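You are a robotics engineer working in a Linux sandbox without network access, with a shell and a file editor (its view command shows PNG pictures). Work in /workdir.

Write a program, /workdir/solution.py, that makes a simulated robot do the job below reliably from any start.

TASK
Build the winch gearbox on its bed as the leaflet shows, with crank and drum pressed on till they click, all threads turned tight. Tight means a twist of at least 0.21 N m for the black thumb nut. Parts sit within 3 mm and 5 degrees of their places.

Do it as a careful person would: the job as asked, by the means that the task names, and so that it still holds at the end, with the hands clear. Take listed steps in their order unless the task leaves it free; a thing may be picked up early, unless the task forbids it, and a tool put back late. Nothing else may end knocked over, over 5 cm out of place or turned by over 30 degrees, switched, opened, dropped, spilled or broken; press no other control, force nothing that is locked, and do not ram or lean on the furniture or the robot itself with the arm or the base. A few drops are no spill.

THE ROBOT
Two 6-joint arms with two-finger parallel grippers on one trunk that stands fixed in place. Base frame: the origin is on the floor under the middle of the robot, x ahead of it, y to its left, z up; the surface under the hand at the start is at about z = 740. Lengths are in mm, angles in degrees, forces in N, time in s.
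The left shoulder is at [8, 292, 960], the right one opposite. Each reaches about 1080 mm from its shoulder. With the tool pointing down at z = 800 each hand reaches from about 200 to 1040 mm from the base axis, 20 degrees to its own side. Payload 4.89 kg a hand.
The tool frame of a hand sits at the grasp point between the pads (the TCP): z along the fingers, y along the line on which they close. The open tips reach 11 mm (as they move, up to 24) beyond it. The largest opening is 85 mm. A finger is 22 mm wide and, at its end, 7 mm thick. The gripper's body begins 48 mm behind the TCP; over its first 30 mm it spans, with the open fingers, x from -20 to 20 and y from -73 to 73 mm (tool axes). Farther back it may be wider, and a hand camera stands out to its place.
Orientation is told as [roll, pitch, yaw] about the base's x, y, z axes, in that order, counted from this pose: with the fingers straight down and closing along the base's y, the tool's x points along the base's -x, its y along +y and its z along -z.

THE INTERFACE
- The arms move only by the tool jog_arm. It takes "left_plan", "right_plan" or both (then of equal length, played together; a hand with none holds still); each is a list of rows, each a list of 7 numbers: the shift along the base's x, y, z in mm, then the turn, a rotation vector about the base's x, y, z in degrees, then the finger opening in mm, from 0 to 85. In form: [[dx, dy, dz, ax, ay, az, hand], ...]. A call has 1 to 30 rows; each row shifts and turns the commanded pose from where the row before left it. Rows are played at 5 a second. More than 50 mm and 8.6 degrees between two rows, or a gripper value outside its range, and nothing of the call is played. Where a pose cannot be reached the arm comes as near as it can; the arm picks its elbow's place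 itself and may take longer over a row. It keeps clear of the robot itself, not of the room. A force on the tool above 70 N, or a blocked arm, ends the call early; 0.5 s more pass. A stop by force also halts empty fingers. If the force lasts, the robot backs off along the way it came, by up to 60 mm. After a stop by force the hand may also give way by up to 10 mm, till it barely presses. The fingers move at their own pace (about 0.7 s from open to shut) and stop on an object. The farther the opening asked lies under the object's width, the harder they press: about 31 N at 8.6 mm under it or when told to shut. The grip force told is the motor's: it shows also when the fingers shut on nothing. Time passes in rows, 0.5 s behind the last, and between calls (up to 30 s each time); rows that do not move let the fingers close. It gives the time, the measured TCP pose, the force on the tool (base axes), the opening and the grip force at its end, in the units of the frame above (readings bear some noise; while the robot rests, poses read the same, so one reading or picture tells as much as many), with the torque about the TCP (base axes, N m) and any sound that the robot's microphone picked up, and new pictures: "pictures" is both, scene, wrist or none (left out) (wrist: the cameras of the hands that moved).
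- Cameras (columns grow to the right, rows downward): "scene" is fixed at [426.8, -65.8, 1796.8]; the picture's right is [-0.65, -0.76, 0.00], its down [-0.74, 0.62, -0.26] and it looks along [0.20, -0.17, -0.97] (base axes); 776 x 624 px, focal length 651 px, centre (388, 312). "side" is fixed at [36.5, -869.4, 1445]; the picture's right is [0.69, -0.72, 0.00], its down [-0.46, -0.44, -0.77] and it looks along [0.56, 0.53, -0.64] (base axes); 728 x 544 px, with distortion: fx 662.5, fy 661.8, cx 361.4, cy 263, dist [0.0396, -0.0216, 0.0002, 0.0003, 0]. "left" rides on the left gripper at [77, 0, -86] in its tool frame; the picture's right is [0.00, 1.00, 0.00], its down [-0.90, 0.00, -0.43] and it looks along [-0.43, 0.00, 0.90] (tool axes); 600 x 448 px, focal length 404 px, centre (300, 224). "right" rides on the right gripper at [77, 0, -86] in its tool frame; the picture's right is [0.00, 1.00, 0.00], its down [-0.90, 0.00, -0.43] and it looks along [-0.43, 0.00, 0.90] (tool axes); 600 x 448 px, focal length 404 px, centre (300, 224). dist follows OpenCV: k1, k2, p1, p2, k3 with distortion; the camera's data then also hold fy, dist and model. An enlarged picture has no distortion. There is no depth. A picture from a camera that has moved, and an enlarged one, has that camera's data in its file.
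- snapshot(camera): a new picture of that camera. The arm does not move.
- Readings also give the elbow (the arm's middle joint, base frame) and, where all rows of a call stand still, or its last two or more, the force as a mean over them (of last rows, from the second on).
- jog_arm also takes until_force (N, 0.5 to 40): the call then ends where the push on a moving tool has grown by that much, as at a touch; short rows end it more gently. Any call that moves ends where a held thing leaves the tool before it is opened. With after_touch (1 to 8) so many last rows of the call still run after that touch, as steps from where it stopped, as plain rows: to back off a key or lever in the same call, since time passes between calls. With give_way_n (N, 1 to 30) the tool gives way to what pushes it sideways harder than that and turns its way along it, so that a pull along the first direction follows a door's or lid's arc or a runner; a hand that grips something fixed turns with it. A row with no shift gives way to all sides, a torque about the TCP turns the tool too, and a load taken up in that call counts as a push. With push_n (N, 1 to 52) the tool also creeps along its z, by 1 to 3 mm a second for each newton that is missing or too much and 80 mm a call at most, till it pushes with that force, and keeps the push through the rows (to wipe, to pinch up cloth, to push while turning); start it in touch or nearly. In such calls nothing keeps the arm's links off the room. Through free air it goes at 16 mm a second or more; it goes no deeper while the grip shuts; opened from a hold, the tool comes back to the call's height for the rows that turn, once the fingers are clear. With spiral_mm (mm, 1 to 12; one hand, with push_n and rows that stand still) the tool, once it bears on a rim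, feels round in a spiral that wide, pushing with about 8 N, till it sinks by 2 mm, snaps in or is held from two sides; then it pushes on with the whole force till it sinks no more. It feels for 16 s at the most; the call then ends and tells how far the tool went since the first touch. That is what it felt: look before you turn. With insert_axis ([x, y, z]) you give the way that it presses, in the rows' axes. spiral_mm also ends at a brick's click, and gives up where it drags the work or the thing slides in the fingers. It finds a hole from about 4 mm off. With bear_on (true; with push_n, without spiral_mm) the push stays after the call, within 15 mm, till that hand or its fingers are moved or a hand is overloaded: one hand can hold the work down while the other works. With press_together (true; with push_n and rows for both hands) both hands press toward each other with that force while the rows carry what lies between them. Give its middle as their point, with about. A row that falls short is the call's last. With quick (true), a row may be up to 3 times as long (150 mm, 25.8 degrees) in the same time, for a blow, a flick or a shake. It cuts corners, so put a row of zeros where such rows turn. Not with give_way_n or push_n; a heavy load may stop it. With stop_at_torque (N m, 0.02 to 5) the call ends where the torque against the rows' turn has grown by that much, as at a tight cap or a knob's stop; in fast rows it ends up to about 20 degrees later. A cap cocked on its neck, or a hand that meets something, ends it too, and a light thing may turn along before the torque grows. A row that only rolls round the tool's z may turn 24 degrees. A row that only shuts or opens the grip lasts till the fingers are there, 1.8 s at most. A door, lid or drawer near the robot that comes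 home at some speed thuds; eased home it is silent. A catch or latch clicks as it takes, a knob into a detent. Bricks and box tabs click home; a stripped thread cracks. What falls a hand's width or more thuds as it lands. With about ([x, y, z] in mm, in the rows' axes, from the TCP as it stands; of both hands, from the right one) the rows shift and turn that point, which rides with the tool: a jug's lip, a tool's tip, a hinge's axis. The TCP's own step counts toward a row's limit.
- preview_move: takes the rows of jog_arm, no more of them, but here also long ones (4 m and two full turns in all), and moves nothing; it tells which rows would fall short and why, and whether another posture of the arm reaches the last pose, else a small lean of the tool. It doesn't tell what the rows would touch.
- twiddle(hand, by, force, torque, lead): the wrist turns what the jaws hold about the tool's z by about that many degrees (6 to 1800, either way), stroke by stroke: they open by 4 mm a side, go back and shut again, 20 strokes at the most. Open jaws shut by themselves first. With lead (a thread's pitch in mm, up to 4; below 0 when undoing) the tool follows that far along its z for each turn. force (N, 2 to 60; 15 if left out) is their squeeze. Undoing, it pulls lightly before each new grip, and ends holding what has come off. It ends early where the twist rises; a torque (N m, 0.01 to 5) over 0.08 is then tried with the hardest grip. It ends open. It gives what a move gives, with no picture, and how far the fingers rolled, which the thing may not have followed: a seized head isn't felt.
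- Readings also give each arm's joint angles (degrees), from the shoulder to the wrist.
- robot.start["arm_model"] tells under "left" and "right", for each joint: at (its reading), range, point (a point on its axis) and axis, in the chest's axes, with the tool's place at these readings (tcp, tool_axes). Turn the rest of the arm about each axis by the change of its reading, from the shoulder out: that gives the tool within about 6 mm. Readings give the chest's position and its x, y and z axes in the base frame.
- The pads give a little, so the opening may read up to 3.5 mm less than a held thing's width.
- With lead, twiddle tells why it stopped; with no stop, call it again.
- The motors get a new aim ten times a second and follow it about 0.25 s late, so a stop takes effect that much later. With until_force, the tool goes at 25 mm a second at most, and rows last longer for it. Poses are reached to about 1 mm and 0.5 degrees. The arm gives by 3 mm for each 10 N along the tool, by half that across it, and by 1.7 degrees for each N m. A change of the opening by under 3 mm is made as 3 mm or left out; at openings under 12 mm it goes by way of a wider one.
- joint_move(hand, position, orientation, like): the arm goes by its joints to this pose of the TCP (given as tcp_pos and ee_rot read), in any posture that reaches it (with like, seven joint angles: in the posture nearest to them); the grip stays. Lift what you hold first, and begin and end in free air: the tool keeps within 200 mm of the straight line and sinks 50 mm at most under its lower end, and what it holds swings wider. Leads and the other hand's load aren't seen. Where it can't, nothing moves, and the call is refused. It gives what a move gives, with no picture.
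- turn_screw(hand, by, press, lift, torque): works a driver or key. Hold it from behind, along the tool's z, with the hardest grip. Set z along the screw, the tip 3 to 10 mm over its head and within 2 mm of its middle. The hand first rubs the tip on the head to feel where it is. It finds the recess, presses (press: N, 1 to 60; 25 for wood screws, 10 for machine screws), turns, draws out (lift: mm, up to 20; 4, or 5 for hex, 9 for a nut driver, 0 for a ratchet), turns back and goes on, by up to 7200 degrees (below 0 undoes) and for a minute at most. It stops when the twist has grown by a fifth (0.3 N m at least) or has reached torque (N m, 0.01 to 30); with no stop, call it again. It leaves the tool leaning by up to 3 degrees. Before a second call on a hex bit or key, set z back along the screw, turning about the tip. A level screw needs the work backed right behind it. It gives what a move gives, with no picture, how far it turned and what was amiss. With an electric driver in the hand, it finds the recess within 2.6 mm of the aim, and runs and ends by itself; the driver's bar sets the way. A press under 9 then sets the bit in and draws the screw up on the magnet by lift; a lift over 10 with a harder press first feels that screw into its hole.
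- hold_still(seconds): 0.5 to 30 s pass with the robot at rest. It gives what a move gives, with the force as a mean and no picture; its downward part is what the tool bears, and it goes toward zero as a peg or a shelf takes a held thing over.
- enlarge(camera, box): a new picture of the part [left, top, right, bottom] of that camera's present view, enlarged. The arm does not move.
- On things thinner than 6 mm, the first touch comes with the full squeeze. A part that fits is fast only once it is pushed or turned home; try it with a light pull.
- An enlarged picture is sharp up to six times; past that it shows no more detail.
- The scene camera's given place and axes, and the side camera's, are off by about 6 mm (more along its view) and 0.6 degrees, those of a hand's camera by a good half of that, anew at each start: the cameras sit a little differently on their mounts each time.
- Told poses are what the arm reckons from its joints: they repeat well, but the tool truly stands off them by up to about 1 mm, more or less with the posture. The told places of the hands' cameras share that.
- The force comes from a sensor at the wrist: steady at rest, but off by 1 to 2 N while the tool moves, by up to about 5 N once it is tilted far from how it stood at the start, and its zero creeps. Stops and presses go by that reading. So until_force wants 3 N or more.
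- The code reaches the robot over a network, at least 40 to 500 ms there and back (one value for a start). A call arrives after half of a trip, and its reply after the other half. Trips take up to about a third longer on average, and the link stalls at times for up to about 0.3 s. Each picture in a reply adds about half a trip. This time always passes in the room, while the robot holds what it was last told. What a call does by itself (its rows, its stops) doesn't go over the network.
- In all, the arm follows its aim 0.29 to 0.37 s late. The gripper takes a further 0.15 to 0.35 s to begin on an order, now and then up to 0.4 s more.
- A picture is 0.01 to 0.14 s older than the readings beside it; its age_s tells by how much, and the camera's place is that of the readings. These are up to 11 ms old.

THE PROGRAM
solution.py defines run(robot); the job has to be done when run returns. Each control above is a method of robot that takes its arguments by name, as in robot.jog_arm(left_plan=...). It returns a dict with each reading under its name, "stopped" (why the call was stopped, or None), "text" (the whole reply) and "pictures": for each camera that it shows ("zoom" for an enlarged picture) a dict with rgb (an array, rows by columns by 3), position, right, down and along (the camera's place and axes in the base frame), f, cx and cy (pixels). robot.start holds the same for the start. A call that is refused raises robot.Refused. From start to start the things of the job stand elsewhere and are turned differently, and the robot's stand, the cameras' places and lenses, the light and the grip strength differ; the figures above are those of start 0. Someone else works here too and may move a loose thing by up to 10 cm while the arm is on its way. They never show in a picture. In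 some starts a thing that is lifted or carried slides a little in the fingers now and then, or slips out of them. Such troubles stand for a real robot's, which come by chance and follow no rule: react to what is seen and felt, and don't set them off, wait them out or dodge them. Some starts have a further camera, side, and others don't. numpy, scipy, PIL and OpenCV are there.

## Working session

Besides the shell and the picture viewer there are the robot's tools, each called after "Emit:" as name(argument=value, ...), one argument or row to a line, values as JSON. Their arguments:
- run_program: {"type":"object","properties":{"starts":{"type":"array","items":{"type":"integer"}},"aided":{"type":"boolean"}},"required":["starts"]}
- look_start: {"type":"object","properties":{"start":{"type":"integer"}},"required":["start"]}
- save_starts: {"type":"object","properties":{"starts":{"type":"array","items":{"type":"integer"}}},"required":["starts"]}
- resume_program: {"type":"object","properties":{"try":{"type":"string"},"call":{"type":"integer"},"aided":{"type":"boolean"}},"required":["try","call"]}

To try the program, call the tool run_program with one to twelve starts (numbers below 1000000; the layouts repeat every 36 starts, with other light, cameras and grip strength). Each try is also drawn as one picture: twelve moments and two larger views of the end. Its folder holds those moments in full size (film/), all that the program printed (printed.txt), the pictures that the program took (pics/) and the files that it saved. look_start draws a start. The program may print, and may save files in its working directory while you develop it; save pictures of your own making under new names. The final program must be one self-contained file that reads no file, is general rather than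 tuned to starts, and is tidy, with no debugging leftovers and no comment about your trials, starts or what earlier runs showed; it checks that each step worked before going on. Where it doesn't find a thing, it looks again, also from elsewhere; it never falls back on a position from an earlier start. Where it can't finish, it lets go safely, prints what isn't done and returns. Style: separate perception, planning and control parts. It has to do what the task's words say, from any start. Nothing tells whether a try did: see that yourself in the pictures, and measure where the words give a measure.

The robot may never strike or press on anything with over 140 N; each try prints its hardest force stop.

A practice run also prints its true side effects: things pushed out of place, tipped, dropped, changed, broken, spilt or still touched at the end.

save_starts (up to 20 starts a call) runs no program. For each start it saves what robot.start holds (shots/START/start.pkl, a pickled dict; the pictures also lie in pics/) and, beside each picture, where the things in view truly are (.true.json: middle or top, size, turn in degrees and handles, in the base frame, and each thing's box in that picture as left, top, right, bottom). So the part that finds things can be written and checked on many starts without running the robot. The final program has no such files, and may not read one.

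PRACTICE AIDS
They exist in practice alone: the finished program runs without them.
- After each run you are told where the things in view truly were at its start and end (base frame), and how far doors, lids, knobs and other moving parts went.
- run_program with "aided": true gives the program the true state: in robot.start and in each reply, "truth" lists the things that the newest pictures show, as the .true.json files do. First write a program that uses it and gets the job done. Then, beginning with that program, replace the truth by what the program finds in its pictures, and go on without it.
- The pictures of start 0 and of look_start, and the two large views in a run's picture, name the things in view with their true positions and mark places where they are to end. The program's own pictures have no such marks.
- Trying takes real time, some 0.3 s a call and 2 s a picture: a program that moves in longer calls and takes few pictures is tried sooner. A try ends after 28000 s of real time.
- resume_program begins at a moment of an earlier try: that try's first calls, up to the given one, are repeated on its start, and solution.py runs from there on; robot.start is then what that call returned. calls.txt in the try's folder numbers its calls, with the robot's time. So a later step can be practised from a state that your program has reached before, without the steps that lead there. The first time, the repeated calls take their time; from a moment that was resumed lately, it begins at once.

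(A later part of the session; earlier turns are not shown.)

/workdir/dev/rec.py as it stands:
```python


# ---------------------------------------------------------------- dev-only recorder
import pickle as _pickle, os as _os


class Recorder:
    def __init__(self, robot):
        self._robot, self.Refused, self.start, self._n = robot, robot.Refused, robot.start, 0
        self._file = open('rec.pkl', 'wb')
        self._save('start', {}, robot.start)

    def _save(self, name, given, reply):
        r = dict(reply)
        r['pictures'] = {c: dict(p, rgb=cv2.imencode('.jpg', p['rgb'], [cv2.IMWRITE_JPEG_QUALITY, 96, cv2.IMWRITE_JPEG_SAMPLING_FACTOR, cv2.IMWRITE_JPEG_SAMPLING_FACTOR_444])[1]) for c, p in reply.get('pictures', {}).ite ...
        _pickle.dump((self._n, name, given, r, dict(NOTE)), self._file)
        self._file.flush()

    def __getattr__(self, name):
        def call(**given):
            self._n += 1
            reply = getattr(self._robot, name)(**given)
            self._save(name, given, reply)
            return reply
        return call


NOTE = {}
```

```bash
cd /workdir; ls; wc -l src/*; cat mk.sh; cat src/00_head* src/10_kit*
```

```text
dev
mk.sh
pics
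runs
shots
solution.py
src
src_016
src_017
src_019
start0
  117 src/00_head.py
  203 src/10_kit.py
  234 src/20_views.py
  219 src/22_find.py
  171 src/24_fallen.py
  432 src/30_plan.py
  167 src/40_arm.py
  187 src/45_scout.py
  239 src/50_job.py
 1969 total
#!/bin/bash
# mk.sh [harness]: builds solution.py from src/, with a dev harness appended if one is named
cd /workdir
python3 - "$@" <<'PY'
import glob, sys
text = "\n\n".join(open(f).read().rstrip("\n") + "\n" for f in sorted(glob.glob("src/*.py")))
if len(sys.argv) > 1:
    text += open("dev/rec.py").read() + "\n" + open(sys.argv[1]).read()
open("solution.py", "w").write(text)
compile(text, "solution.py", "exec")
PY
"""Builds the winch gearbox on its bed, in the order of the leaflet.

Units are mm, degrees and N; places are in the robot's base frame unless said otherwise.
The file has five parts: geometry, the kit, perception, planning, and control.
"""
import copy
import itertools
from collections import Counter
from dataclasses import dataclass, field
from functools import cache

import cv2
import numpy as np
from scipy.optimize import least_squares
from scipy.spatial import ConvexHull
from scipy.spatial.transform import Rotation


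class Trouble(Exception):
    """Something did not go as planned; the text says what."""


class Defeat(Exception):
    """The job cannot go on; the text says why."""


# ======================================================================================
# Geometry
# ======================================================================================

UP = np.array([0.0, 0.0, 1.0])
FINGERS_DOWN = np.diag([-1.0, 1.0, -1.0])


def turned(vector):
    """The rotation matrix of a rotation vector."""
    return Rotation.from_rotvec(np.asarray(vector, float), degrees=True).as_matrix()


def heading(degrees):
    """The level unit vector at that angle from x."""
    a = np.radians(degrees)
    return np.stack([np.cos(a), np.sin(a), np.zeros_like(a)], -1)


def bearing(vector):
    return float(np.degrees(np.arctan2(vector[1], vector[0])))


def wrapped(angle, period=360.0):
    return (angle + period / 2) % period - period / 2


def circle(radius, z=0.0, count=24, x=0.0):
    return radius * heading(np.arange(count) * 360.0 / count) + [x, 0.0, z]


def grid(*axes):
    """All combinations of the given values, one per row."""
    return np.stack(np.meshgrid(*axes, indexing="ij"), -1).reshape(-1, len(axes)).astype(float)


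@dataclass
class Pose:
    at: np.ndarray
    axes: np.ndarray = field(default_factory=lambda: np.eye(3))

    @staticmethod
    def level(at, yaw=0.0):
        return Pose(np.array(at, float), turned(UP * yaw))

    @property
    def yaw(self):
        return bearing(self.axes[:, 0])

    def __call__(self, points):
        return np.asarray(points, float) @ self.axes.T + self.at

    def __matmul__(self, other):
        return Pose(self(other.at), self.axes @ other.axes)

    def inverse(self):
        return Pose(-self.axes.T @ self.at, self.axes.T)

    def shifted(self, by):
        return Pose(self.at + by, self.axes)


def box(low, high):
    return grid(*zip(low, high))


def cylinder(radius, bottom, top, x=0.0, count=20):
    return np.vstack([circle(radius, bottom, count, x), circle(radius, top, count, x)])


# A stance is a tool pose written as [x, y, z, roll, lean, yaw]. The lean is a turn about the
# line on which the fingers close; a positive one raises the hand camera.
ROLL, LEAN, YAW = 3, 4, 5


def tool_axes(stances):
    return Rotation.from_euler("xyz", np.asarray(stances)[..., 3:], degrees=True).as_matrix() @ FINGERS_DOWN


def tool_pose(stance):
    return Pose(np.array(stance[:3], float), tool_axes(stance))


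def stance_of(pose):
    turn = pose.axes @ FINGERS_DOWN
    sines, cosines = [turn[2, 1], -turn[2, 0], turn[1, 0]], [turn[2, 2], np.hypot(*turn[2, 1:]), turn[0, 0]]
    return np.append(pose.at, np.degrees(np.arctan2(sines, cosines)))


def raised(stances, by):
    return np.asarray(stances, float) + [0, 0, by, 0, 0, 0]
# ======================================================================================
# The kit and the robot
# ======================================================================================

@dataclass
class Girth:
    """A stretch of a part that the pads can hold from both sides."""
    width: float
    low: float
    high: float
    tips: float     # the best height for the finger tips
    x: float = 0.0


@dataclass(eq=False)
class Kind:
    """A kind of thing. A part's frame has z along its bore and its origin in the middle of its foot."""
    name: str
    colour: str
    bodies: list            # convex bodies that enclose it
    painted: list = None    # convex bodies that its colour fills, where these differ
    rings: list = ()        # round edges seen from above: (x, z, radius)
    girths: list = ()       # where it can be held; by the first to put it in
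    period: float = 0.0     # the turn after which it looks the same; 0 for round parts
    sides: tuple = (0,)     # the turns of the hand from which it can be held
    mark: tuple = (2.3, 6)  # the radii at which its ends look dark and light, as bore and face do
    plain_top: bool = False     # whether only its foot has that mark
    toothed: bool = False
    reversible: bool = False    # whether it may go in upside down

    @property
    def height(self):
        return max(body[:, 2].max() for body in self.painted or self.bodies)


@dataclass(eq=False)
class Thing:
    kind: Kind
    pose: Pose

    @property
    def middle(self):
        return self.pose(UP * self.kind.height / 2)

    @property
    def tilt(self):
        return np.degrees(np.arccos(np.clip(self.pose.axes[2, 2], -1, 1)))

    @property
    def upright(self):
        return self.tilt < 5

    def bodies(self):
        return [self.pose(body) for body in self.kind.bodies]

    def painted(self):
        return [self.pose(body) for body in self.kind.painted or self.kind.bodies]


def flipped(kind, pose):
    """The pose of the part turned upside down in its place."""
    return pose @ Pose(UP * kind.height, turned([180, 0, 0]))


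# The bed's frame lies on the bench under its middle, with x from CRANK to DRUM.
SHAFTS = 38.1 * np.array([-1.5, -0.5, 0.5, 1.5])
POSTS = np.array([-108.25, 108.25])
PLATE_TOP, BUSH_TOP, POST_TOP, AXLE_TOP, STUD_TOP = 12.0, 30.0, 61.0, 72.0, 85.0
BUSH_RINGS = [(0, BUSH_TOP - 0.6, 10.0), (0, BUSH_TOP, 5.4), (0, BUSH_TOP - 1.3, 4.1)]
RACK_SLOTS = np.array([-45.0, -15.0, 15.0, 45.0])
RACK_FLOOR = 5.0


def spacer(name, colour, height):
    rings = [(0, height - 0.4, 8.0), (0, height, 5.2), (0, height - 1.0, 4.2)]
    return Kind(name, colour, [cylinder(8, 0, height)], rings=rings, girths=[Girth(16, 0, height, 2.5)], reversible=True)


def shaft_rings(top):
    return [(0, top - 1.6, 7.6), (0, top, 6.1), (0, top, 4.3)]


def bridge_rings():
    holes = zip([*POSTS, *SHAFTS], [4.25, 4.25, 7.75, 4.25, 4.25, 7.75])
    return [ring for x, radius in holes for ring in ((x, 6.5, radius), (x, 8.0, radius + 1.5))]


WHEEL_RINGS = [(0, 8.0, 18.4), (0, 7.6, 22.0)]
WHEEL = Girth(54, 0, 8, 1)
AXLE = Kind("axle", "glint", [cylinder(4, 0, 60)], rings=[(0, 60, 2.6), (0, 58.6, 4.0)],
            girths=[Girth(8, 24, 58, 32)], reversible=True)
AXLE_END = Kind("axle end", "steel", [cylinder(3.6, 58.6, 60)])
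SHORT_SPACER = spacer("short spacer", "blue", 10)
LONG_SPACER = spacer("long spacer", "orange", 20)
PINION = Kind("crank pinion", "yellow", [cylinder(15, 0, 9), cylinder(7.5, 9, 55)],
              [cylinder(12.5, 0, 8), cylinder(7.5, 8, 55)], shaft_rings(55),
              girths=[Girth(15, 11, 53, 28)], toothed=True)
DOUBLE_GEAR = Kind("double gear", "purple", [cylinder(27, 0, 8), cylinder(15, 8, 19)],
                   [cylinder(25, 0, 8), cylinder(13, 8, 19)], [(0, 19, 4.25), (0, 19, 9.2)] + WHEEL_RINGS,
                   girths=[Girth(29, 9, 19, 10.5), WHEEL], toothed=True)
DRUM_GEAR = Kind("drum gear", "teal", [cylinder(27, 0, 8), cylinder(7.5, 8, 35)],
                 [cylinder(25, 0, 8), cylinder(7.5, 8, 35)], shaft_rings(35) + WHEEL_RINGS,
                 girths=[Girth(15, 11, 33, 12), WHEEL], toothed=True)
BRIDGE = Kind("bridge", "grey", [box([-124, -15, 0], [124, 15, 8])], [box([-124, -15, 7], [124, 15, 8])], bridge_rings(),
              girths=[Girth(30, 0, 8, -2, x) for x in (0, 50, -50, 85, -85)], period=180, reversible=True)
NUT = Kind("thumb nut", "black", [cylinder(14.8, 3, 14), cylinder(10, 0, 3)], rings=[(0, 14, 4.3), (0, 14, 14.5)],
           girths=[Girth(29, 3, 14, 3)], mark=(11, 6), plain_top=True)
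CRANK_BODY = [cylinder(12, 0, 22), box([0, -6.5, 14], [32, 6.5, 20])]
CRANK = Kind("crank", "yellow", CRANK_BODY + [cylinder(5, 20, 40, x=26)], CRANK_BODY, [(0, 22, 11.7), (26, 39.5, 4.6)],
             girths=[Girth(24, 0, 22, 3), Girth(10, 24, 39, 25, x=26)],
             period=360, sides=(0, 180, 25, -25, 155, -155, 80, -80, 100, -100), mark=(4, 10.5), plain_top=True)
DRUM = Kind("drum", "teal", [cylinder(21, 0, 3), cylinder(13.5, 3, 25), cylinder(21, 25, 28)], rings=[(0, 28, 20.8)],
            girths=[Girth(42, 24.4, 28, 1.5), Girth(42, 0, 3.6, 1.5)], mark=(4, 10.5), plain_top=True)

RACK = Kind("axle rack", "wood", [box([-62, -18, 0], [62, 18, 22])])
REST = Kind("bridge rest", "wood",
            [box([x - 7, -24, 0], [x + 7, 24, 12]) for x in (-82, 82)] + [box([-78, -5, 0], [78, 5, 4])])
# The leaflet's frame lies in the middle of its front edge, with x away from the reader.
LEAFLET = Kind("leaflet", "paper", [np.array([[x, y, z] for y in (-210, 210)
                                              for x, z in ((0, 0), (193, 0), (193, 265))], float)])
PLATE = Kind("bed", "slate", [box([-137, -43, 0], [137, 43, PLATE_TOP])])
BED = ([PLATE]
       + [Kind("bush", colour, [cylinder(10, PLATE_TOP, BUSH_TOP, x)])
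          for x, colour in zip(SHAFTS, ("yellow", "grey", "grey", "teal"))]
       + [Kind("label", colour, [box([x - 27, -40, PLATE_TOP - 1], [x + 27, -21, PLATE_TOP])])
          for x, colour in ((-57, "yellow"), (57, "teal"))]
       + [Kind("screw", "steel", [cylinder(4.5, PLATE_TOP - 1, PLATE_TOP, x) + [0, y, 0]]) for x, y in grid([-126, 126], [-35, 35])]
       + [Kind("post", "steel", [cylinder(8, PLATE_TOP, POST_TOP, x), cylinder(4, POST_TOP, STUD_TOP, x)])
          for x in POSTS])


@dataclass
class Seat:
    """Where a part belongs on the bed, with the heights of its foot on the way there."""
    title: str
    kind: Kind
    x: float
    entry: float          # where it meets its hole or pin
    rest: float           # how far it slides on
    home: float = None    # where it ends when screwed or pressed

    def pose(self, bed, z):
        return bed @ Pose.level([self.x, 0, z])


STEPS = ([Seat(f"axle {k + 1}", AXLE, x, BUSH_TOP, PLATE_TOP) for k, x in enumerate(SHAFTS)]
         + [Seat("short spacer", SHORT_SPACER, SHAFTS[2], AXLE_TOP, BUSH_TOP),
            Seat("long spacer", LONG_SPACER, SHAFTS[3], AXLE_TOP, BUSH_TOP),
            Seat("crank pinion", PINION, SHAFTS[0], AXLE_TOP, BUSH_TOP),
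            Seat("first double gear", DOUBLE_GEAR, SHAFTS[1], AXLE_TOP, BUSH_TOP),
            Seat("second double gear", DOUBLE_GEAR, SHAFTS[2], AXLE_TOP, BUSH_TOP + 10),
            Seat("drum gear", DRUM_GEAR, SHAFTS[3], AXLE_TOP, BUSH_TOP + 20),
            Seat("bridge", BRIDGE, 0, STUD_TOP, POST_TOP)]
         + [Seat(f"thumb nut {k + 1}", NUT, x, STUD_TOP, 77, 69) for k, x in enumerate(POSTS)]
         + [Seat("drum", DRUM, SHAFTS[3], STUD_TOP, 72, 71), Seat("crank", CRANK, SHAFTS[0], STUD_TOP, 72, 71)])
KIT = Counter(seat.kind for seat in STEPS)
THREAD_PITCH, NUT_TORQUE = 1.25, 0.3

# Hue, its spread, and the ranges of saturation and value, after white_balance.
COLOURS = {
    "blue": [(224, 26, (0.3, 2), (0.15, 2))],
    "orange": [(19, 9, (0.68, 2), (0.22, 2))],
    "yellow": [(49, 11, (0.58, 2), (0.3, 2))],
    "purple": [(322, 28, (0.14, 2), (0.1, 2))],
    "teal": [(165, 22, (0.25, 2), (0.12, 2))],
    "red": [(0, 12, (0.5, 2), (0.2, 2))],
    "black": [(0, 200, (-1, 0.28), (-1, 0.6)), (0, 200, (-1, 2), (-1, 0.17))],
    "grey": [(0, 200, (-1, 0.24), (0.38, 2))],
    "steel": [(0, 200, (-1, 0.3), (0.35, 2))],
    "glint": [(0, 200, (-1, 0.3), (0.35, 2))],
    "paper": [(0, 200, (-1, 0.2), (0.5, 2))],
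    "slate": [(0, 200, (-1, 0.3), (0.15, 0.5))],
    "wood": [(30, 12, (0.24, 0.68), (0.2, 2))],
}

BENCH_TOP = 740.0
# Opposite corners, from the bed: of the bench, and of the builder's own part of it less a safe border.
BENCH_AREA = np.array([[-330.0, -1000.0, 0.0], [430.0, 900.0, 0.0]])
CARRY_AREA = np.array([[-240.0, -480.0, 0.0], [330.0, 350.0, 0.0]])
OTHER = {"left": "right", "right": "left"}
SHOULDERS = {"left": np.array([60.0, 420.0, 960.0]), "right": np.array([60.0, -420.0, 960.0])}
WRIST_OFFSETS = {"left": -134.0, "right": 134.0}
UPPER_ARM, FOREARM, WRIST_LINK, HAND_LENGTH = 425.0, 392.2, 100.0, 242.0
PARKED = {"left": np.array([420.0, 480.0, 1120.0, 0, 0, 0]), "right": np.array([450.0, -600.0, 1120.0, 0, 0, 0])}
CAMERA_AT, CAMERA_TILT = np.array([77.0, 0.0, -86.0]), 25.5
FULL_OPENING, PAD_HALF_WIDTH, PAD_LENGTH = 85.0, 11.0, 37.0
WRIST_BODIES = [cylinder(42, -290, -80), box([58, -22, -133], [114, 22, -77]), box([30, -12, -125], [60, 12, -95])]


def tip_depth(opening):
    """How far the finger tips reach beyond the TCP."""
    return np.interp(opening, [0, 12, 25, 40, 60, 85], [24.0, 24.3, 23.9, 22.6, 19.0, 11.0])


def finger_bodies(opening, margin=0.0):
    """Pads, links and palm in the tool frame."""
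    inner, tip = opening / 2 - margin, tip_depth(opening) + margin
    wide, span = PAD_HALF_WIDTH + margin, 63 + opening / 8
    pad = np.vstack([box([-wide, inner, tip], [wide, inner + 8 + 2 * margin, tip]),
                     box([-wide, inner, tip - 40], [wide, inner + 20 + 2 * margin, tip - 40])])
    link = np.vstack([box([-wide - 3, inner + 2, tip - 36], [wide + 3, inner + 28, tip - 36]),
                      box([-wide - 9, min(inner, 8), -55], [wide + 9, span, -55])])
    return [body * [1, side, 1] for body in (pad, link) for side in (1, -1)] + [box([-21, -span, -80], [21, span, -48])]
```

```bash
cd /workdir; cat src/50_job*
```

```text
# ======================================================================================
# Control: the job
# ======================================================================================

ATTEMPTS = 12
HOVER = 14.0                           # over the place where a carried part first touches
SLIDE = 6.5                            # how far a part may have slid out of the fingers unnoticed
WIGGLE = [3] * 4 + [-3] * 8 + [3] * 4  # degrees a row, to let gear teeth find their gaps
PRESSING_FORCES, DRAG_FORCE = (30, 38, 46), 6


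@dataclass
class Load:
    """A part in the fingers."""
    arm: Arm
    thing: Thing
    hold: Pose      # in the tool frame
    width: float

    def check(self):
        if self.arm.width < self.width - 5:
            raise Trouble("it slipped out of the fingers")


class Builder:
    """Takes the parts to their seats, one step of the leaflet after the other."""

    def __init__(self, robot):
        self.bench = Bench()
        self.hands = Hands(robot, self.bench)
        self.scout = Scout(self.hands, self.bench)
        self.to_do, self.load = list(STEPS), None

    def build(self):
        self.scout.explore()
        while self.to_do:
            self.fit(self.to_do[0])
            print(f"done: {self.to_do.pop(0).title}")

    def fit(self, seat):
        failed = []
        for _ in range(ATTEMPTS):
            transfer = None
            try:
                if not self.seated(seat):
                    thing, transfer = self.plan(seat, failed)
                    self.pick(thing, transfer)
                    self.place(transfer, seat)
                for thing in self.seated(seat):
                    self.check_seat(thing, seat)
                    if seat.home:
                        (self.screw if seat.kind is NUT else self.press_home)(thing, seat)
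                    return
            except Trouble as trouble:
                print(f"{seat.title}: {trouble}")
                failed += transfer.stances() if transfer else []
                self.let_go(seat)
        raise Defeat(f"gave up on the {seat.title}")

    def seated(self, seat):
        """A list with the part that was put on this seat, if there is one."""
        place = seat.pose(self.bench.bed, seat.rest).at
        return [thing for thing in self.bench.fitted
                if thing.kind is seat.kind and np.linalg.norm((thing.pose.at - place)[:2]) < 5]

    def plan(self, seat, failed):
        """A part for this seat, fallen ones first, and its way there or else to a handier place.
        One that lies awkwardly is dragged into the open first."""
        bench = self.bench
        for dragged in range(3):
            thing = min(self.scout.find(seat.kind),
                        key=lambda thing: (thing.upright, np.linalg.norm(thing.middle - SHOULDERS["right"])))
            relief = bench.relief(but=thing)
            movable = thing.pose.at[2] < bench.table + BUSH_TOP - 2 and not bench.racked(thing) or not thing.upright
            misses = sum(np.linalg.norm(stance[:3] - thing.middle) < 60 for stance in failed)
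            if dragged or not movable or (misses < 3 and not relief.covers(thing)):
                transfer = plan_transfer(relief, thing, seat.pose(bench.bed, seat.rest), bench.spots,
                                         self.hands.arms["right"].stance[YAW], failed)
                if transfer:
                    return thing, transfer
            bench.file(thing, bench.missing)
            if movable:
                failed.clear()
                self.drag(thing, plan_drag(relief, thing))
        raise Trouble("there is no way to take it")

    def drag(self, thing, plan):
        if plan:
            hand, touch, shift = plan
            arm = self.hands.send(hand, raised(touch, 30), 0)
            arm.feel(raised(touch, -5))
            arm.jog([[*shift / 12, 0, 0, 0]] * 12, push_n=DRAG_FORCE, insert_axis=[0, 0, -1])
            arm.back_off()
            thing.pose = thing.pose.shifted(shift)

    def pick(self, thing, transfer):
        bench, grip = self.bench, transfer.grip
        thing.pose = transfer.source
        arm = self.hands.send(transfer.hand, backed_off(stance_of(thing.pose @ grip.tool), BACK_OFF), transfer.opening)
        bench.file(thing, bench.missing)
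        if thing.upright:
            pose = sight(arm.look(thing.middle, view_size(thing.kind) + thing.kind.height / 2), thing, bench.things())
            if not pose:
                raise Trouble("it is no longer where it was seen")
            thing.pose = pose
        grasp = unwound(arm.hand, stance_of(thing.pose @ grip.tool))
        arm.follow([backed_off(grasp, 40)], pace=0.5)
        if arm.feel(grasp) > 3:
            arm.back_off()
            raise Trouble("the fingers met something on the way down")
        arm.grip(0)
        if abs(arm.width - grip.width) > 4:
            arm.grip(transfer.opening)
            arm.back_off()
            raise Trouble("the fingers did not close on it")
        bench.file(thing)
        self.load, arm.heard = Load(arm, thing, settled_hold(arm.pose.inverse() @ thing.pose, grip.tool), grip.width), ""

    def place(self, transfer, seat):
        """A part that is set down lying or leaning has to be looked for again."""
        if not transfer.seats:
            self.lower(transfer.goal, 0)
            self.release(transfer.goal, self.bench.loose if self.load.thing.upright else self.bench.missing)
        elif self.lower(transfer.goal, seat.entry - seat.rest) < SLIDE:
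            self.release(transfer.goal, self.bench.fitted)
        else:
            raise Trouble("it does not go on to its seat")

    def check_seat(self, thing, seat):
        rise = self.scout.height_on_pin(thing, np.arange(-10 if seat.home else -3, 24))
        if rise is None:
            self.bench.file(thing, self.bench.missing)
            raise Trouble("it is not on its seat")
        thing.pose = thing.pose.shifted(UP * rise * (abs(rise) > SEATED))
        if rise > SEATED:
            self.bench.file(thing, self.bench.loose)
            raise Trouble(f"it sits {rise} mm too high")

    def lower(self, goal, way):
        """Carries the load over the goal and lowers it by feel; for the last `way` mm it slides
        on a pin or in a hole. Gives by how much it stays short."""
        load, arm, kind = self.load, self.load.arm, self.load.thing.kind
        home = unwound(arm.hand, stance_of(goal @ load.hold.inverse()))
        self.hands.travel(arm, raised(home, way + HOVER), Thing(kind, load.hold))
        place, short = home[:2], np.inf
        for attempt in range(5):
            load.check()
            arm.feel(np.array([*place, home[2] - 5, *home[3:]]))
            before, short = short, arm.stance[2] - home[2]
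            if short < 2 or way < 2 or before - 0.5 < short < SLIDE:
                break
            if attempt and short > way - 5:
                arm.press(10, [0] * 5, spiral_mm=5)
            else:
                pin = (goal.at - arm.pose.at) * [1, 1, 0]
                arm.press(10, WIGGLE if kind.toothed else [0] * 8, about=pin.tolist())
            place = arm.stance[:2]
        load.check()
        return short

    def release(self, pose, under):
        load, self.load = self.load, None
        load.thing.pose = pose
        self.bench.file(load.thing, under)
        load.arm.grip(load.width + RELEASE_GAP)
        load.arm.back_off()

    def let_go(self, seat):
        """Puts a held part back where it came from. One that has slipped out counts as missing,
        unless it may have fallen on to its seat."""
        load, bench = self.load, self.bench
        if not load:
            return
        try:
            load.check()
            short = self.lower(load.thing.pose, -bench.relief().drop(load.thing))
            self.release(load.thing.pose, bench.loose if short < SLIDE else bench.missing)
        except Trouble:
            if self.load:
                self.load, pose = None, load.arm.pose @ load.hold
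                fall = seat.pose(bench.bed, seat.rest).at - pose.at
                over_seat = np.linalg.norm(fall[:2]) < 45
                load.thing.pose = pose.shifted(fall * over_seat)
                bench.file(load.thing, bench.fitted if over_seat else bench.missing)
                load.arm.grip(load.width + RELEASE_GAP)

    def screw(self, nut, seat):
        """Turns the nut down its stud till the twist rises to NUT_TORQUE."""
        tips, opening = NUT.girths[0].tips, NUT.girths[0].width + RELEASE_GAP
        grasp = self.stance_over(nut, tips, opening, but=nut)
        arm = self.hands.send("right", raised(grasp, 25), opening)
        arm.feel(grasp)
        stopped = None
        for _ in range(6):
            stopped = stopped or arm.call("twiddle", hand="right", by=1800, lead=THREAD_PITCH, torque=NUT_TORQUE)
        arm.grip(opening)
        arm.back_off()
        nut.pose = seat.pose(self.bench.bed, seat.home)
        rise = self.scout.height_on_pin(nut, np.arange(-3, 14))
        if rise is None:
            self.bench.file(nut, self.bench.missing)
            raise Trouble("it came off its stud")
        if rise > SEATED or "torque asked" not in (stopped or ""):
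            nut.pose = nut.pose.shifted(UP * max(rise, 0))
            raise Trouble(f"it is not tight yet ({stopped})")

    def press_home(self, thing, seat):
        """Presses on the part with shut finger tips till it clicks."""
        touch = self.stance_over(thing, thing.kind.height + 1, 0)
        arm = self.hands.send("right", raised(touch, 20), 0)
        arm.feel(raised(touch, -6))
        for force in PRESSING_FORCES:
            if "snap" not in arm.heard:
                arm.press(force, [0] * 10)
        arm.back_off()
        if "snap" not in arm.heard:
            raise Trouble("no click was heard")

    def stance_over(self, thing, tips, opening, but=None):
        """The upright stance of the right hand with its tips that high over the thing's foot,
        turned so that it has room."""
        relief, now = self.bench.relief(but), self.hands.arms["right"].stance[YAW]
        at = thing.pose.at + UP * (tips + tip_depth(opening))
        stances = grid(at[:1], at[1:2], at[2:], [0], [0], now + np.arange(-180, 180, 15))
        spare, _, yaws = arm_posture("right", stances)
        cramped = sum(relief.gap(stances, finger_points(opening), margin) < 0 for margin in (TIGHT, EASY))
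        return unwound("right", stances[np.argmin(1000 * (spare < 0) + 200 * cramped + np.abs(yaws - now))])


def run(robot):
    builder = Builder(robot)
    try:
        builder.build()
    except (Trouble, Defeat) as trouble:
        print(f"{trouble}. Not done: {', '.join(seat.title for seat in builder.to_do)}")
    try:
        builder.hands.park()
    except Trouble as trouble:
        print(f"the hands are not parked: {trouble}")
```

```bash
cd /workdir; cat src/20_views* src/22_find*
```

```text
# ======================================================================================
# Perception: pictures
# ======================================================================================

WOOD = np.array([140.0, 108.0, 72.0])
PALE = {"grey", "steel", "glint", "paper"}
LOOK_ALIKES = {"black": PALE | {"black", "slate"}, "grey": PALE, "steel": PALE, "glint": set(COLOURS) - {"slate", "wood"}}


def camera_pose(picture):
    axes = np.column_stack([picture["right"], picture["down"], picture["along"]])
    return Pose(np.array(picture["position"], float), Rotation.from_matrix(axes).as_matrix())


def project(picture, camera, points):
    local = (np.asarray(points, float) - camera.at) @ camera.axes
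    return local[..., :2] / np.maximum(local[..., 2:], 1.0) * picture["f"] + [picture["cx"] - 0.5, picture["cy"] - 0.5]


def white_balance(rgb, otherwise):
    """Gains that give the bench top its known colour, if the picture shows enough of it."""
    hue, sat, val = cv2.split(cv2.cvtColor(rgb.astype(np.float32) / 255, cv2.COLOR_RGB2HSV))
    wood = (hue > 12) & (hue < 55) & (sat > 0.18) & (sat < 0.7) & (val > 0.2)
    return WOOD / np.median(rgb[wood], 0) if wood.mean() > 0.15 else otherwise


def band(values, low, high, soft):
    """1 between low and high, fading to 0 over the given width at both ends."""
    return np.clip(np.minimum(values - low, high - values) / soft + 0.5, 0, 1)


def disc(radius):
    return cv2.getStructuringElement(cv2.MORPH_ELLIPSE, (2 * int(radius) + 1,) * 2)


class View:
    """A hand camera's picture. The mount is the camera's true pose in the frame of its told one;
    `fingers` holds the convex bodies of the hand."""

    def __init__(self, picture, mount, gains, fingers):
        self.picture, self.fingers, self._maps = picture, fingers, {}
        self.rgb = picture["rgb"].astype(np.float32) * np.float32(gains / 255)
        self.shape = self.rgb.shape[:2]
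        self.remount(mount)

    def remount(self, mount):
        self.camera = camera_pose(self.picture) @ mount
        self.clear = 1 - self.outline(self.fingers).astype(np.float32)

    def project(self, points):
        return project(self.picture, self.camera, points)

    def on_plane(self, pixels, z):
        flat = (np.asarray(pixels, float) + 0.5 - [self.picture["cx"], self.picture["cy"]]) / self.picture["f"]
        rays = np.concatenate([flat, np.ones_like(flat[..., :1])], -1) @ self.camera.axes.T
        return self.camera.at + rays * (z - self.camera.at[2]) / rays[..., 2:]

    def depth(self, points):
        return (points - self.camera.at) @ self.camera.axes[:, 2]

    def scale(self, point):
        """Pixels per mm at that place."""
        return self.picture["f"] / max(self.depth(point), 1.0)

    def bench_scale(self):
        return self.scale(self.on_plane(np.array(self.shape[::-1]) / 2, BENCH_TOP))

    def sample(self, image, points):
        pixels = self.project(points).astype(np.float32)
        rows = pixels.reshape(-1, pixels.shape[-2], 2)
        values = np.concatenate([cv2.remap(image, rows[k:k + 30000], None, cv2.INTER_LINEAR)
                                 for k in range(0, len(rows), 30000)])
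        return values.reshape(pixels.shape[:-1] + image.shape[2:])

    def outline(self, bodies, window=None):
        """The mask of convex bodies, in the whole picture or in [left, top, right, bottom]."""
        left, top, right, bottom = window or (0, 0, self.shape[1], self.shape[0])
        mask = np.zeros((bottom - top, right - left), np.uint8)
        for body in bodies:
            ahead = self.depth(body) - 25
            front = ahead > 0
            if front.any():
                share = ahead[front, None] / (ahead[front, None] - ahead[~front])
                cut = body[front, None] + share[..., None] * (body[~front] - body[front, None])
                pixels = self.project(np.vstack([body[front], cut.reshape(-1, 3)])) - [left, top]
                cv2.fillConvexPoly(mask, cv2.convexHull(np.round(pixels * 16).astype(np.int32)), 1, shift=4)
        return mask

    def less(self, things, margin=0.0, within=None):
        """This view with the things and a margin round them blanked out, and with all beyond the body `within`."""
        view = copy.copy(self)
        hidden = self.outline([body for thing in things for body in thing.bodies()])
        view.clear = self.clear * (1 - cv2.dilate(hidden, disc(margin * self.bench_scale())))
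        if within is not None:
            view.clear *= self.outline([within])
        return view

    def less_misleading(self, things, part):
        """This view less the things that look like the part or stand before it."""
        alike = LOOK_ALIKES.get(part.kind.colour, {part.kind.colour})
        hidden = [body for thing in things for body in thing.bodies() if thing.kind.colour in alike
                  or (body[:, 2].max() > part.middle[2] and self.depth(body.mean(0)) < self.depth(part.middle))]
        return self.less([Thing(Kind("hidden", "", hidden), Pose(np.zeros(3)))], 1.0)

    def smooth(self, sigma):
        """The picture's square root, blurred by so many pixels."""
        key = round(max(sigma, 0.6), 1)
        if key not in self._maps:
            self._maps[key] = cv2.GaussianBlur(np.sqrt(self.rgb), (0, 0), key)
        return self._maps[key]

    def colour(self, name):
        """How much each pixel looks like that colour, from 0 to 1. A glint must also be a narrow
        streak that is brighter than its surroundings."""
        if name not in self._maps:
            rgb = cv2.GaussianBlur(self.rgb, (0, 0), 0.7)
            hue, sat, val = cv2.split(cv2.cvtColor(rgb, cv2.COLOR_RGB2HSV))
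            total = np.zeros(self.shape, np.float32)
            for middle, spread, sats, vals in COLOURS[name]:
                total = np.maximum(total, band(wrapped(hue - middle), -spread, spread, 6)
                                   * band(sat, *sats, 0.06) * band(val, *vals, 0.05))
            if name == "glint":
                rise = cv2.morphologyEx(rgb.min(2), cv2.MORPH_TOPHAT, disc(5 * self.bench_scale()))
                total *= band(rise / (rgb.min(2) + 0.05), 0.27, 2, 0.1)
            self._maps[name] = total.astype(np.float32)
        return self._maps[name]


def climb(score, start, steps, rounds=4, reach=2):
    """Coarse-to-fine search for the values with the best score, which takes rows of values."""
    best, steps = np.array(start, float), np.array(steps, float)
    offsets = grid(*[np.arange(-reach, reach + 1) if step else [0] for step in steps])
    for _ in range(rounds):
        for _ in range(4):
            winner = offsets[np.argmax(score(best + offsets * steps))]
            best = best + winner * steps
            if np.abs(winner).max() < reach:
                break
        steps = steps / 2
    return best


# ======================================================================================
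# Perception: fitting round edges
# ======================================================================================

class Rings:
    """The round edges (x, z, radius) of something in a given pose. It is tried out in other places
    by rows [dx, dy, dz, turn about its own z]."""

    def __init__(self, rings, pose, count=36):
        self.pose = pose
        self.points = np.vstack([circle(radius, z, count, x) for x, z, radius in rings])
        self.normals = np.tile(circle(1.0, count=count), (len(rings), 1))

    def placed(self, rows, outward):
        points = self.points + outward * self.normals
        along, across = heading(rows[:, 3])[:, None], heading(rows[:, 3] + 90)[:, None]
        return self.pose(points[:, :1] * along + points[:, 1:2] * across + points[:, 2:] * UP) + rows[:, None, :3]

    def steps(self, view, rows, width, outward=0.0):
        """The colour step across each edge point; 0 where it is hidden."""
        outer, inner = self.placed(rows, outward + width), self.placed(rows, outward - width)
        image = view.smooth(0.6 * width * view.scale(self.pose.at))
        step = np.linalg.norm(view.sample(image, outer) - view.sample(image, inner), axis=-1)
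        return step * (view.sample(view.clear, outer) > 0.99) * (view.sample(view.clear, inner) > 0.99)

    def score(self, view, rows, width=None):
        width = width or max(0.25, 0.7 / view.scale(self.pose.at))
        return np.sqrt(self.steps(view, rows, width) + 0.01).mean(-1)

    def support(self, view, row):
        """The share of the visible edge points at which the picture has its strongest step close by."""
        width = max(0.3, 0.8 / view.scale(self.pose.at))
        steps = np.array([self.steps(view, row[None], width, k * width)[0] for k in range(-3, 4)])
        found = (np.abs(steps.argmax(0) - 3) <= 1) & (steps.max(0) > 0.025)
        return found.sum() / max(np.count_nonzero(steps[3]), 0.4 * len(found))

    def moved(self, row):
        return (self.pose @ Pose.level([0, 0, 0], row[3])).shifted(row[:3])


def fit_rings(view, rings, guess, reach, turning=False):
    """Shifts a pose sideways, and turns it if asked, till its rings lie on edges.
    Gives the pose and how well the picture supports it."""
    edges, step = Rings(rings, guess), max(0.5, reach / 12)
    swing = np.degrees(1.3 / np.abs(edges.points[:, 0]).max()) if turning else 0.0
    span = np.arange(-reach, reach + 0.01, step)
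    rows = grid(span, span, [0], swing * np.arange(-3, 4) if turning else [0])
    row = rows[np.argmax(edges.score(view, rows, step))]
    row = climb(lambda rows: edges.score(view, rows), row, [step / 2, step / 2, 0, swing / 2])
    return edges.moved(row), edges.support(view, row)


def sight_on_pin(views, kind, pose, rises):
    """By which of the rises the part sits over this pose; None if it is not on that upright line."""
    edges, play, supports = Rings(kind.rings, pose), np.arange(-1.2, 1.3, 0.4), []
    for rise in rises:
        rows = grid(play, play, [rise], np.arange(-9, 10, 3) if kind is CRANK else [0])
        row = rows[np.argmax(sum(edges.score(view, rows) for view in views))]
        supports.append(np.mean([edges.support(view, row) for view in views]) - 0.05 * np.linalg.norm(row[:2]))
    return rises[np.argmax(supports)] if max(supports) > 0.42 else None


def calibrate(views, bed, bed_known):
    """How the hand camera truly sits and, unless known, where the bed is, from views of its bushes."""
    row_of_bushes = [(x, z, radius) for x in SHAFTS for _, z, radius in BUSH_RINGS]
    values = np.zeros(10)
    weights = np.array([0.03] * 3 + [0.3] * 3 + ([100.0] * 4 if bed_known else [0.001, 0.001, 1.0, 0.001]))

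    def poses(values):
        return Pose(values[:3], turned(values[3:6])), (bed @ Pose.level([0, 0, 0], values[9])).shifted(values[6:9])

    def misses(values):
        mount, place = poses(values)
        errors = [(project(view.picture, camera_pose(view.picture) @ mount, place([x, 0, BUSH_TOP])) - pixel)
                  / view.scale(bed.at) for view, x, pixel in sightings]
        return np.append(errors, weights * values)

    for reach in (15.0, 15.0, 2.0):
        mount, place = poses(values)
        sightings = []
        for view in views:
            view.remount(mount)
            whole, _ = fit_rings(view, row_of_bushes, place, reach)
            for x in SHAFTS:
                bush, support = fit_rings(view, BUSH_RINGS, Pose.level(whole([x, 0, 0])), 2.5)
                if support > 0.42:
                    sightings.append((view, x, view.project(bush([0, 0, BUSH_TOP]))))
        fit = least_squares(misses, values, loss="soft_l1", f_scale=0.3)
        values = fit.x
    if len(sightings) < 2.5 * len(views) or np.median(np.abs(fit.fun[:-10])) > 0.3:
        raise Trouble("the bushes are not seen well enough")
    return poses(values)
# ======================================================================================
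# Perception: flat things, in maps of the bench seen from above
# ======================================================================================

class Chart:
    """Several views laid over each other on level planes of a part of the bench."""

    def __init__(self, views, low, high, step=2.0):
        self.views, self.low, self.step = views, np.array(low[:2], float), step
        self.xs, self.ys = (np.arange(a, b, step) for a, b in zip(low[:2], high[:2]))

    def layer(self, picture_of, z):
        """The mean over the views of picture_of(view) at that height, and where any view sees it."""
        points = grid(self.xs, self.ys, [z]).reshape(len(self.xs), len(self.ys), 3)
        weights = [view.sample(view.clear, points) for view in self.views]
        total = sum(w * view.sample(picture_of(view), points) for w, view in zip(weights, self.views))
        weight = sum(weights)
        return (total / np.maximum(weight, 1e-3)).astype(np.float32), (weight > 0.5).astype(np.float32)

    def colour(self, name, z):
        return self.layer(lambda view: view.colour(name), z)

    def mean(self, layer, bodies, yaw, unseen):
        """At every place, the layer's mean under the bodies' footprint turned by yaw."""
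        values, seen = layer
        half = int(max(np.linalg.norm(body[:, :2], axis=1).max() for body in bodies) / self.step) + 2
        kernel = np.zeros((2 * half + 1, 2 * half + 1), np.uint8)
        for body in bodies:
            corners = Pose.level([0, 0, 0], yaw)(body)[:, 1::-1] / self.step + half
            cv2.fillConvexPoly(kernel, cv2.convexHull(np.round(corners * 16).astype(np.int32)), 1, shift=4)
        filled = (values - unseen) * seen
        return cv2.filter2D(filled, -1, np.float32(kernel / kernel.sum()), borderType=cv2.BORDER_CONSTANT) + unseen

    def best(self, score_at, yaws, z):
        """The level pose with the highest score; score_at(yaw) gives a map of scores."""
        top = (-np.inf, None)
        for yaw in yaws:
            scores = score_at(yaw)
            i, j = np.unravel_index(np.argmax(scores), scores.shape)
            if scores[i, j] > top[0]:
                top = (float(scores[i, j]), Pose.level([self.xs[i], self.ys[j], z], yaw))
        return top[1], top[0]


def patch(x0, x1, y0, y1):
    return box([x0, y0, 0], [x1, y1, 0])


def frame_around(half_x, half_y, gap=2.0, width=6.0):
    x, y = half_x + gap, half_y + gap
    return [patch(-x, x, y, y + width), patch(-x, x, -y - width, -y),
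            patch(x, x + width, -y, y), patch(-x - width, -x, -y, y)]


def find_bed(views, table):
    """The bed by its dark plate and its yellow and green bushes; x runs from CRANK to DRUM."""
    chart = Chart(views, [250, -800], [1150, 300], 3.0)
    plate = chart.colour("slate", table + PLATE_TOP)
    yellow, teal = (chart.colour(name, table + BUSH_TOP) for name in ("yellow", "teal"))

    def score(yaw):
        bushes = np.minimum(chart.mean(yellow, [circle(9, x=SHAFTS[0])], yaw, 0),
                            chart.mean(teal, [circle(9, x=SHAFTS[3])], yaw, 0))
        return bushes + chart.mean(plate, [patch(-134, 134, -40, 40)], yaw, 0.3)

    pose, _ = chart.best(score, np.arange(-180, 180, 3), table)
    pose, quality = chart.best(score, pose.yaw + np.arange(-3, 3.1, 0.5), table)
    return pose if quality > 0.9 else None


def find_leaflets(views, bed):
    """The leaflets that stand behind the bed, by the white margin along their front edge."""
    chart = Chart(views, bed.at + [80, -700, 0], bed.at + [420, 1100, 0], 3.0)
    paper, wood = (chart.colour(name, bed.at[2]) for name in ("paper", "wood"))
    free, found = np.ones((len(chart.xs), len(chart.ys)), np.float32), []

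    def score(yaw):
        ends = [patch(0, 12, 214, 240), patch(0, 12, -240, -214)]
        return free * (chart.mean(paper, [patch(2, 9, -208, 208)], yaw, 0.45)
                       + chart.mean(wood, [patch(-12, -3, -208, 208)], yaw, 0.6)
                       + 0.3 * chart.mean(wood, ends, yaw, 0.6))

    for _ in range(2):
        pose, quality = chart.best(score, np.arange(-16, 17, 1.0), bed.at[2])
        if quality > 1.55:
            found.append(Thing(LEAFLET, pose))
            free[:, np.abs(chart.ys - pose.at[1]) < 420] = 0
    return found


def find_clutter(views, bed):
    """Boxes round the neighbour's red tray and orange model."""
    chart = Chart(views, bed.at + [-330, 380, 0], bed.at + [230, 900, 0], 4.0)
    found = []
    for colour, height, margin in (("red", 36.0, 4.0), ("orange", 112.0, 12.0)):
        mask = (chart.colour(colour, bed.at[2] + height - 4)[0] > 0.6).astype(np.uint8)
        _, _, stats, _ = cv2.connectedComponentsWithStats(cv2.morphologyEx(mask, cv2.MORPH_OPEN, np.ones((3, 3))))
        for j, i, dj, di, area in stats[1:]:
            if area * chart.step ** 2 > 1500:
                low = [chart.xs[i] - margin, chart.ys[j] - margin, 0]
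                high = [chart.xs[i + di - 1] + margin, chart.ys[j + dj - 1] + margin, height + margin]
                found.append(Thing(Kind("clutter", colour, [box(low, high)]), Pose.level(UP * bed.at[2])))
    return found


def find_bridge(chart, z):
    """The bridge lying level with its underside at z."""
    grey = chart.colour("grey", z + BRIDGE.height)

    def score(yaw):
        return chart.mean(grey, [patch(-122, 122, -13, 13)], yaw, 0.3) - chart.mean(grey, frame_around(124, 15), yaw, 0.3)

    pose, _ = chart.best(score, np.arange(-180, 0, 4), z)
    pose, quality = chart.best(score, pose.yaw + np.arange(-3, 3.1, 1), z)
    return pose if quality > 0.5 else None


def find_rack(chart, table, axles):
    """The rack by its light top and the ends of so many axles in it."""
    top, ends = table + RACK.height, table + RACK_FLOOR + AXLE.height
    light = chart.layer(lambda view: np.log(view.rgb[..., 0] + 0.02), top)
    level = float(np.median(light[0][light[1] > 0]))
    wood, steel = chart.colour("wood", top), chart.colour("steel", ends)
    dots = chart.mean(steel, [circle(2.5)], 0, 0) - 1.5 * chart.mean(steel, frame_around(5, 5, 1, 3), 0, 0)
    dots = (cv2.dilate(np.clip(dots, 0, 0.5), np.ones((3, 3))), steel[1])

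    def score(yaw):
        inside = [patch(-60, 60, -16, 16)]
        contrast = chart.mean(light, inside, yaw, level) - chart.mean(light, frame_around(62, 18, 1, 5), yaw, level)
        heads = chart.mean(dots, [circle(1.0, x=x) for x in RACK_SLOTS], yaw, 0)
        return (np.minimum(contrast, 0.35) + heads * 2 / max(axles, 2)) * (chart.mean(wood, inside, yaw, 0.5) > 0.7)

    pose, _ = chart.best(score, np.arange(-180, 0, 4), table)
    pose, quality = chart.best(score, pose.yaw + np.arange(-3, 3.1, 1), table)
    return pose if quality > 0.3 else None


# ======================================================================================
# Perception: small parts, by their outlines
# ======================================================================================

def match_outline(view, kind, pose, reach):
    """Shifts the pose by up to `reach` so that the part's outline covers its colour best.
    The score is the colour's share inside the outline less its share just outside."""
    bodies = Thing(kind, pose).painted()
    middle = np.vstack(bodies).mean(0)
    scale, pixels = view.scale(middle), view.project(np.vstack(bodies))
    rim, shift = max(int(3.5 * scale), 2), int(reach * scale) + 1
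    (left, top), (right, bottom) = pixels.min(0).astype(int) - rim - 1, pixels.max(0).astype(int) + rim + 3
    if right - left > 1500 or bottom - top > 1500:
        return pose, 0.0
    inside = view.outline(bodies, (left, top, right, bottom))
    around = cv2.dilate(inside, disc(rim)) - inside
    size, origin = (right - left + 2 * shift, bottom - top + 2 * shift), np.float32([[1, 0, shift - left], [0, 1, shift - top]])
    seen, colour = (cv2.warpAffine(image, origin, size) for image in (view.clear, view.colour(kind.colour)))
    colour = seen * (cv2.morphologyEx(colour, cv2.MORPH_CLOSE, disc(4 * scale)) if kind.colour not in PALE else colour)
    shares = []
    for mask in (inside, around):
        mask = np.float32(mask / max(mask.sum(), 1))
        visible = cv2.matchTemplate(seen, mask, cv2.TM_CCORR)
        shares.append(cv2.matchTemplate(colour, mask, cv2.TM_CCORR) / np.maximum(visible, 0.75))
    _, score, _, place = cv2.minMaxLoc(shares[0] - shares[1])
    moved = view.on_plane(view.project(middle) + place - shift, middle[2])
    return pose.shifted(moved - middle), float(score)


def colour_spots(view, kind):
    """Pixels in the middle of patches of the part's colour that are about its size."""
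    radius = min(np.linalg.norm(kind.bodies[0][0, :2]), 15.0)
    size = radius * view.bench_scale()
    colour = view.clear * view.colour(kind.colour)
    dense = cv2.GaussianBlur(colour, (0, 0), 0.8 * size) - cv2.GaussianBlur(colour, (0, 0), 2.5 * size)
    peaks = (dense >= cv2.dilate(dense, np.ones((int(2 * size) + 1,) * 2))) & (dense > 0.1)
    rows, columns = np.nonzero(peaks)
    return np.column_stack([columns, rows])[np.argsort(-dense[rows, columns])[:8]]


def find_upright(view, kind, table):
    """Places in this view where such a part may stand, with their scores."""
    found = []
    for pixel in colour_spots(view, kind):
        pose = Pose.level(view.on_plane(pixel, table + kind.height / 2) - UP * kind.height / 2)
        for turns, reach in ((np.arange(0, 360, 20), 14), (np.arange(-12, 13, 4), 3)):
            pose, score = max((match_outline(view, kind, pose @ Pose.level([0, 0, 0], turn), reach)
                               for turn in (turns if kind.period else [0])), key=lambda match: match[1])
        if score > 0.55:
            found.append((score, Thing(kind, pose)))
    return found


def find_parts(views, wanted, table):
    """The best places for so many standing parts of each kind, no two on one spot."""
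    matches = [match for kind in wanted for view in views for match in find_upright(view, kind, table)]
    found = []
    for _, thing in sorted(matches, key=lambda match: -match[0]):
        apart = all(np.linalg.norm((other.pose.at - thing.pose.at)[:2]) > 24 for other in found)
        if apart and sum(other.kind is thing.kind for other in found) < wanted[thing.kind]:
            found.append(thing)
    return found


def find_bare_spots(chart, table):
    """Places with bare bench top all round."""
    wood, seen = chart.colour("wood", table)
    size = 2 * int(45 / chart.step) + 1
    bare = cv2.blur(wood * seen, (size, size), borderType=cv2.BORDER_CONSTANT) > 0.88
    return grid(chart.xs[::6], chart.ys[::6], [table])[bare[::6, ::6].ravel()]


def sight(view, thing, others):
    """The exact pose of a standing thing that was seen about there before; None if it is gone."""
    kind = thing.kind
    shape = AXLE_END if kind is AXLE else kind
    pose, score = match_outline(view.less_misleading(others, Thing(shape, thing.pose)), shape, thing.pose, 12)
    for guess, reach in [(pose, 3.0)] * (score > 0.4) + [(thing.pose, 8.0)]:
        pose, support = fit_rings(view, kind.rings, guess, reach, kind.period > 0)
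        if support > 0.55:
            return pose
    return None
```

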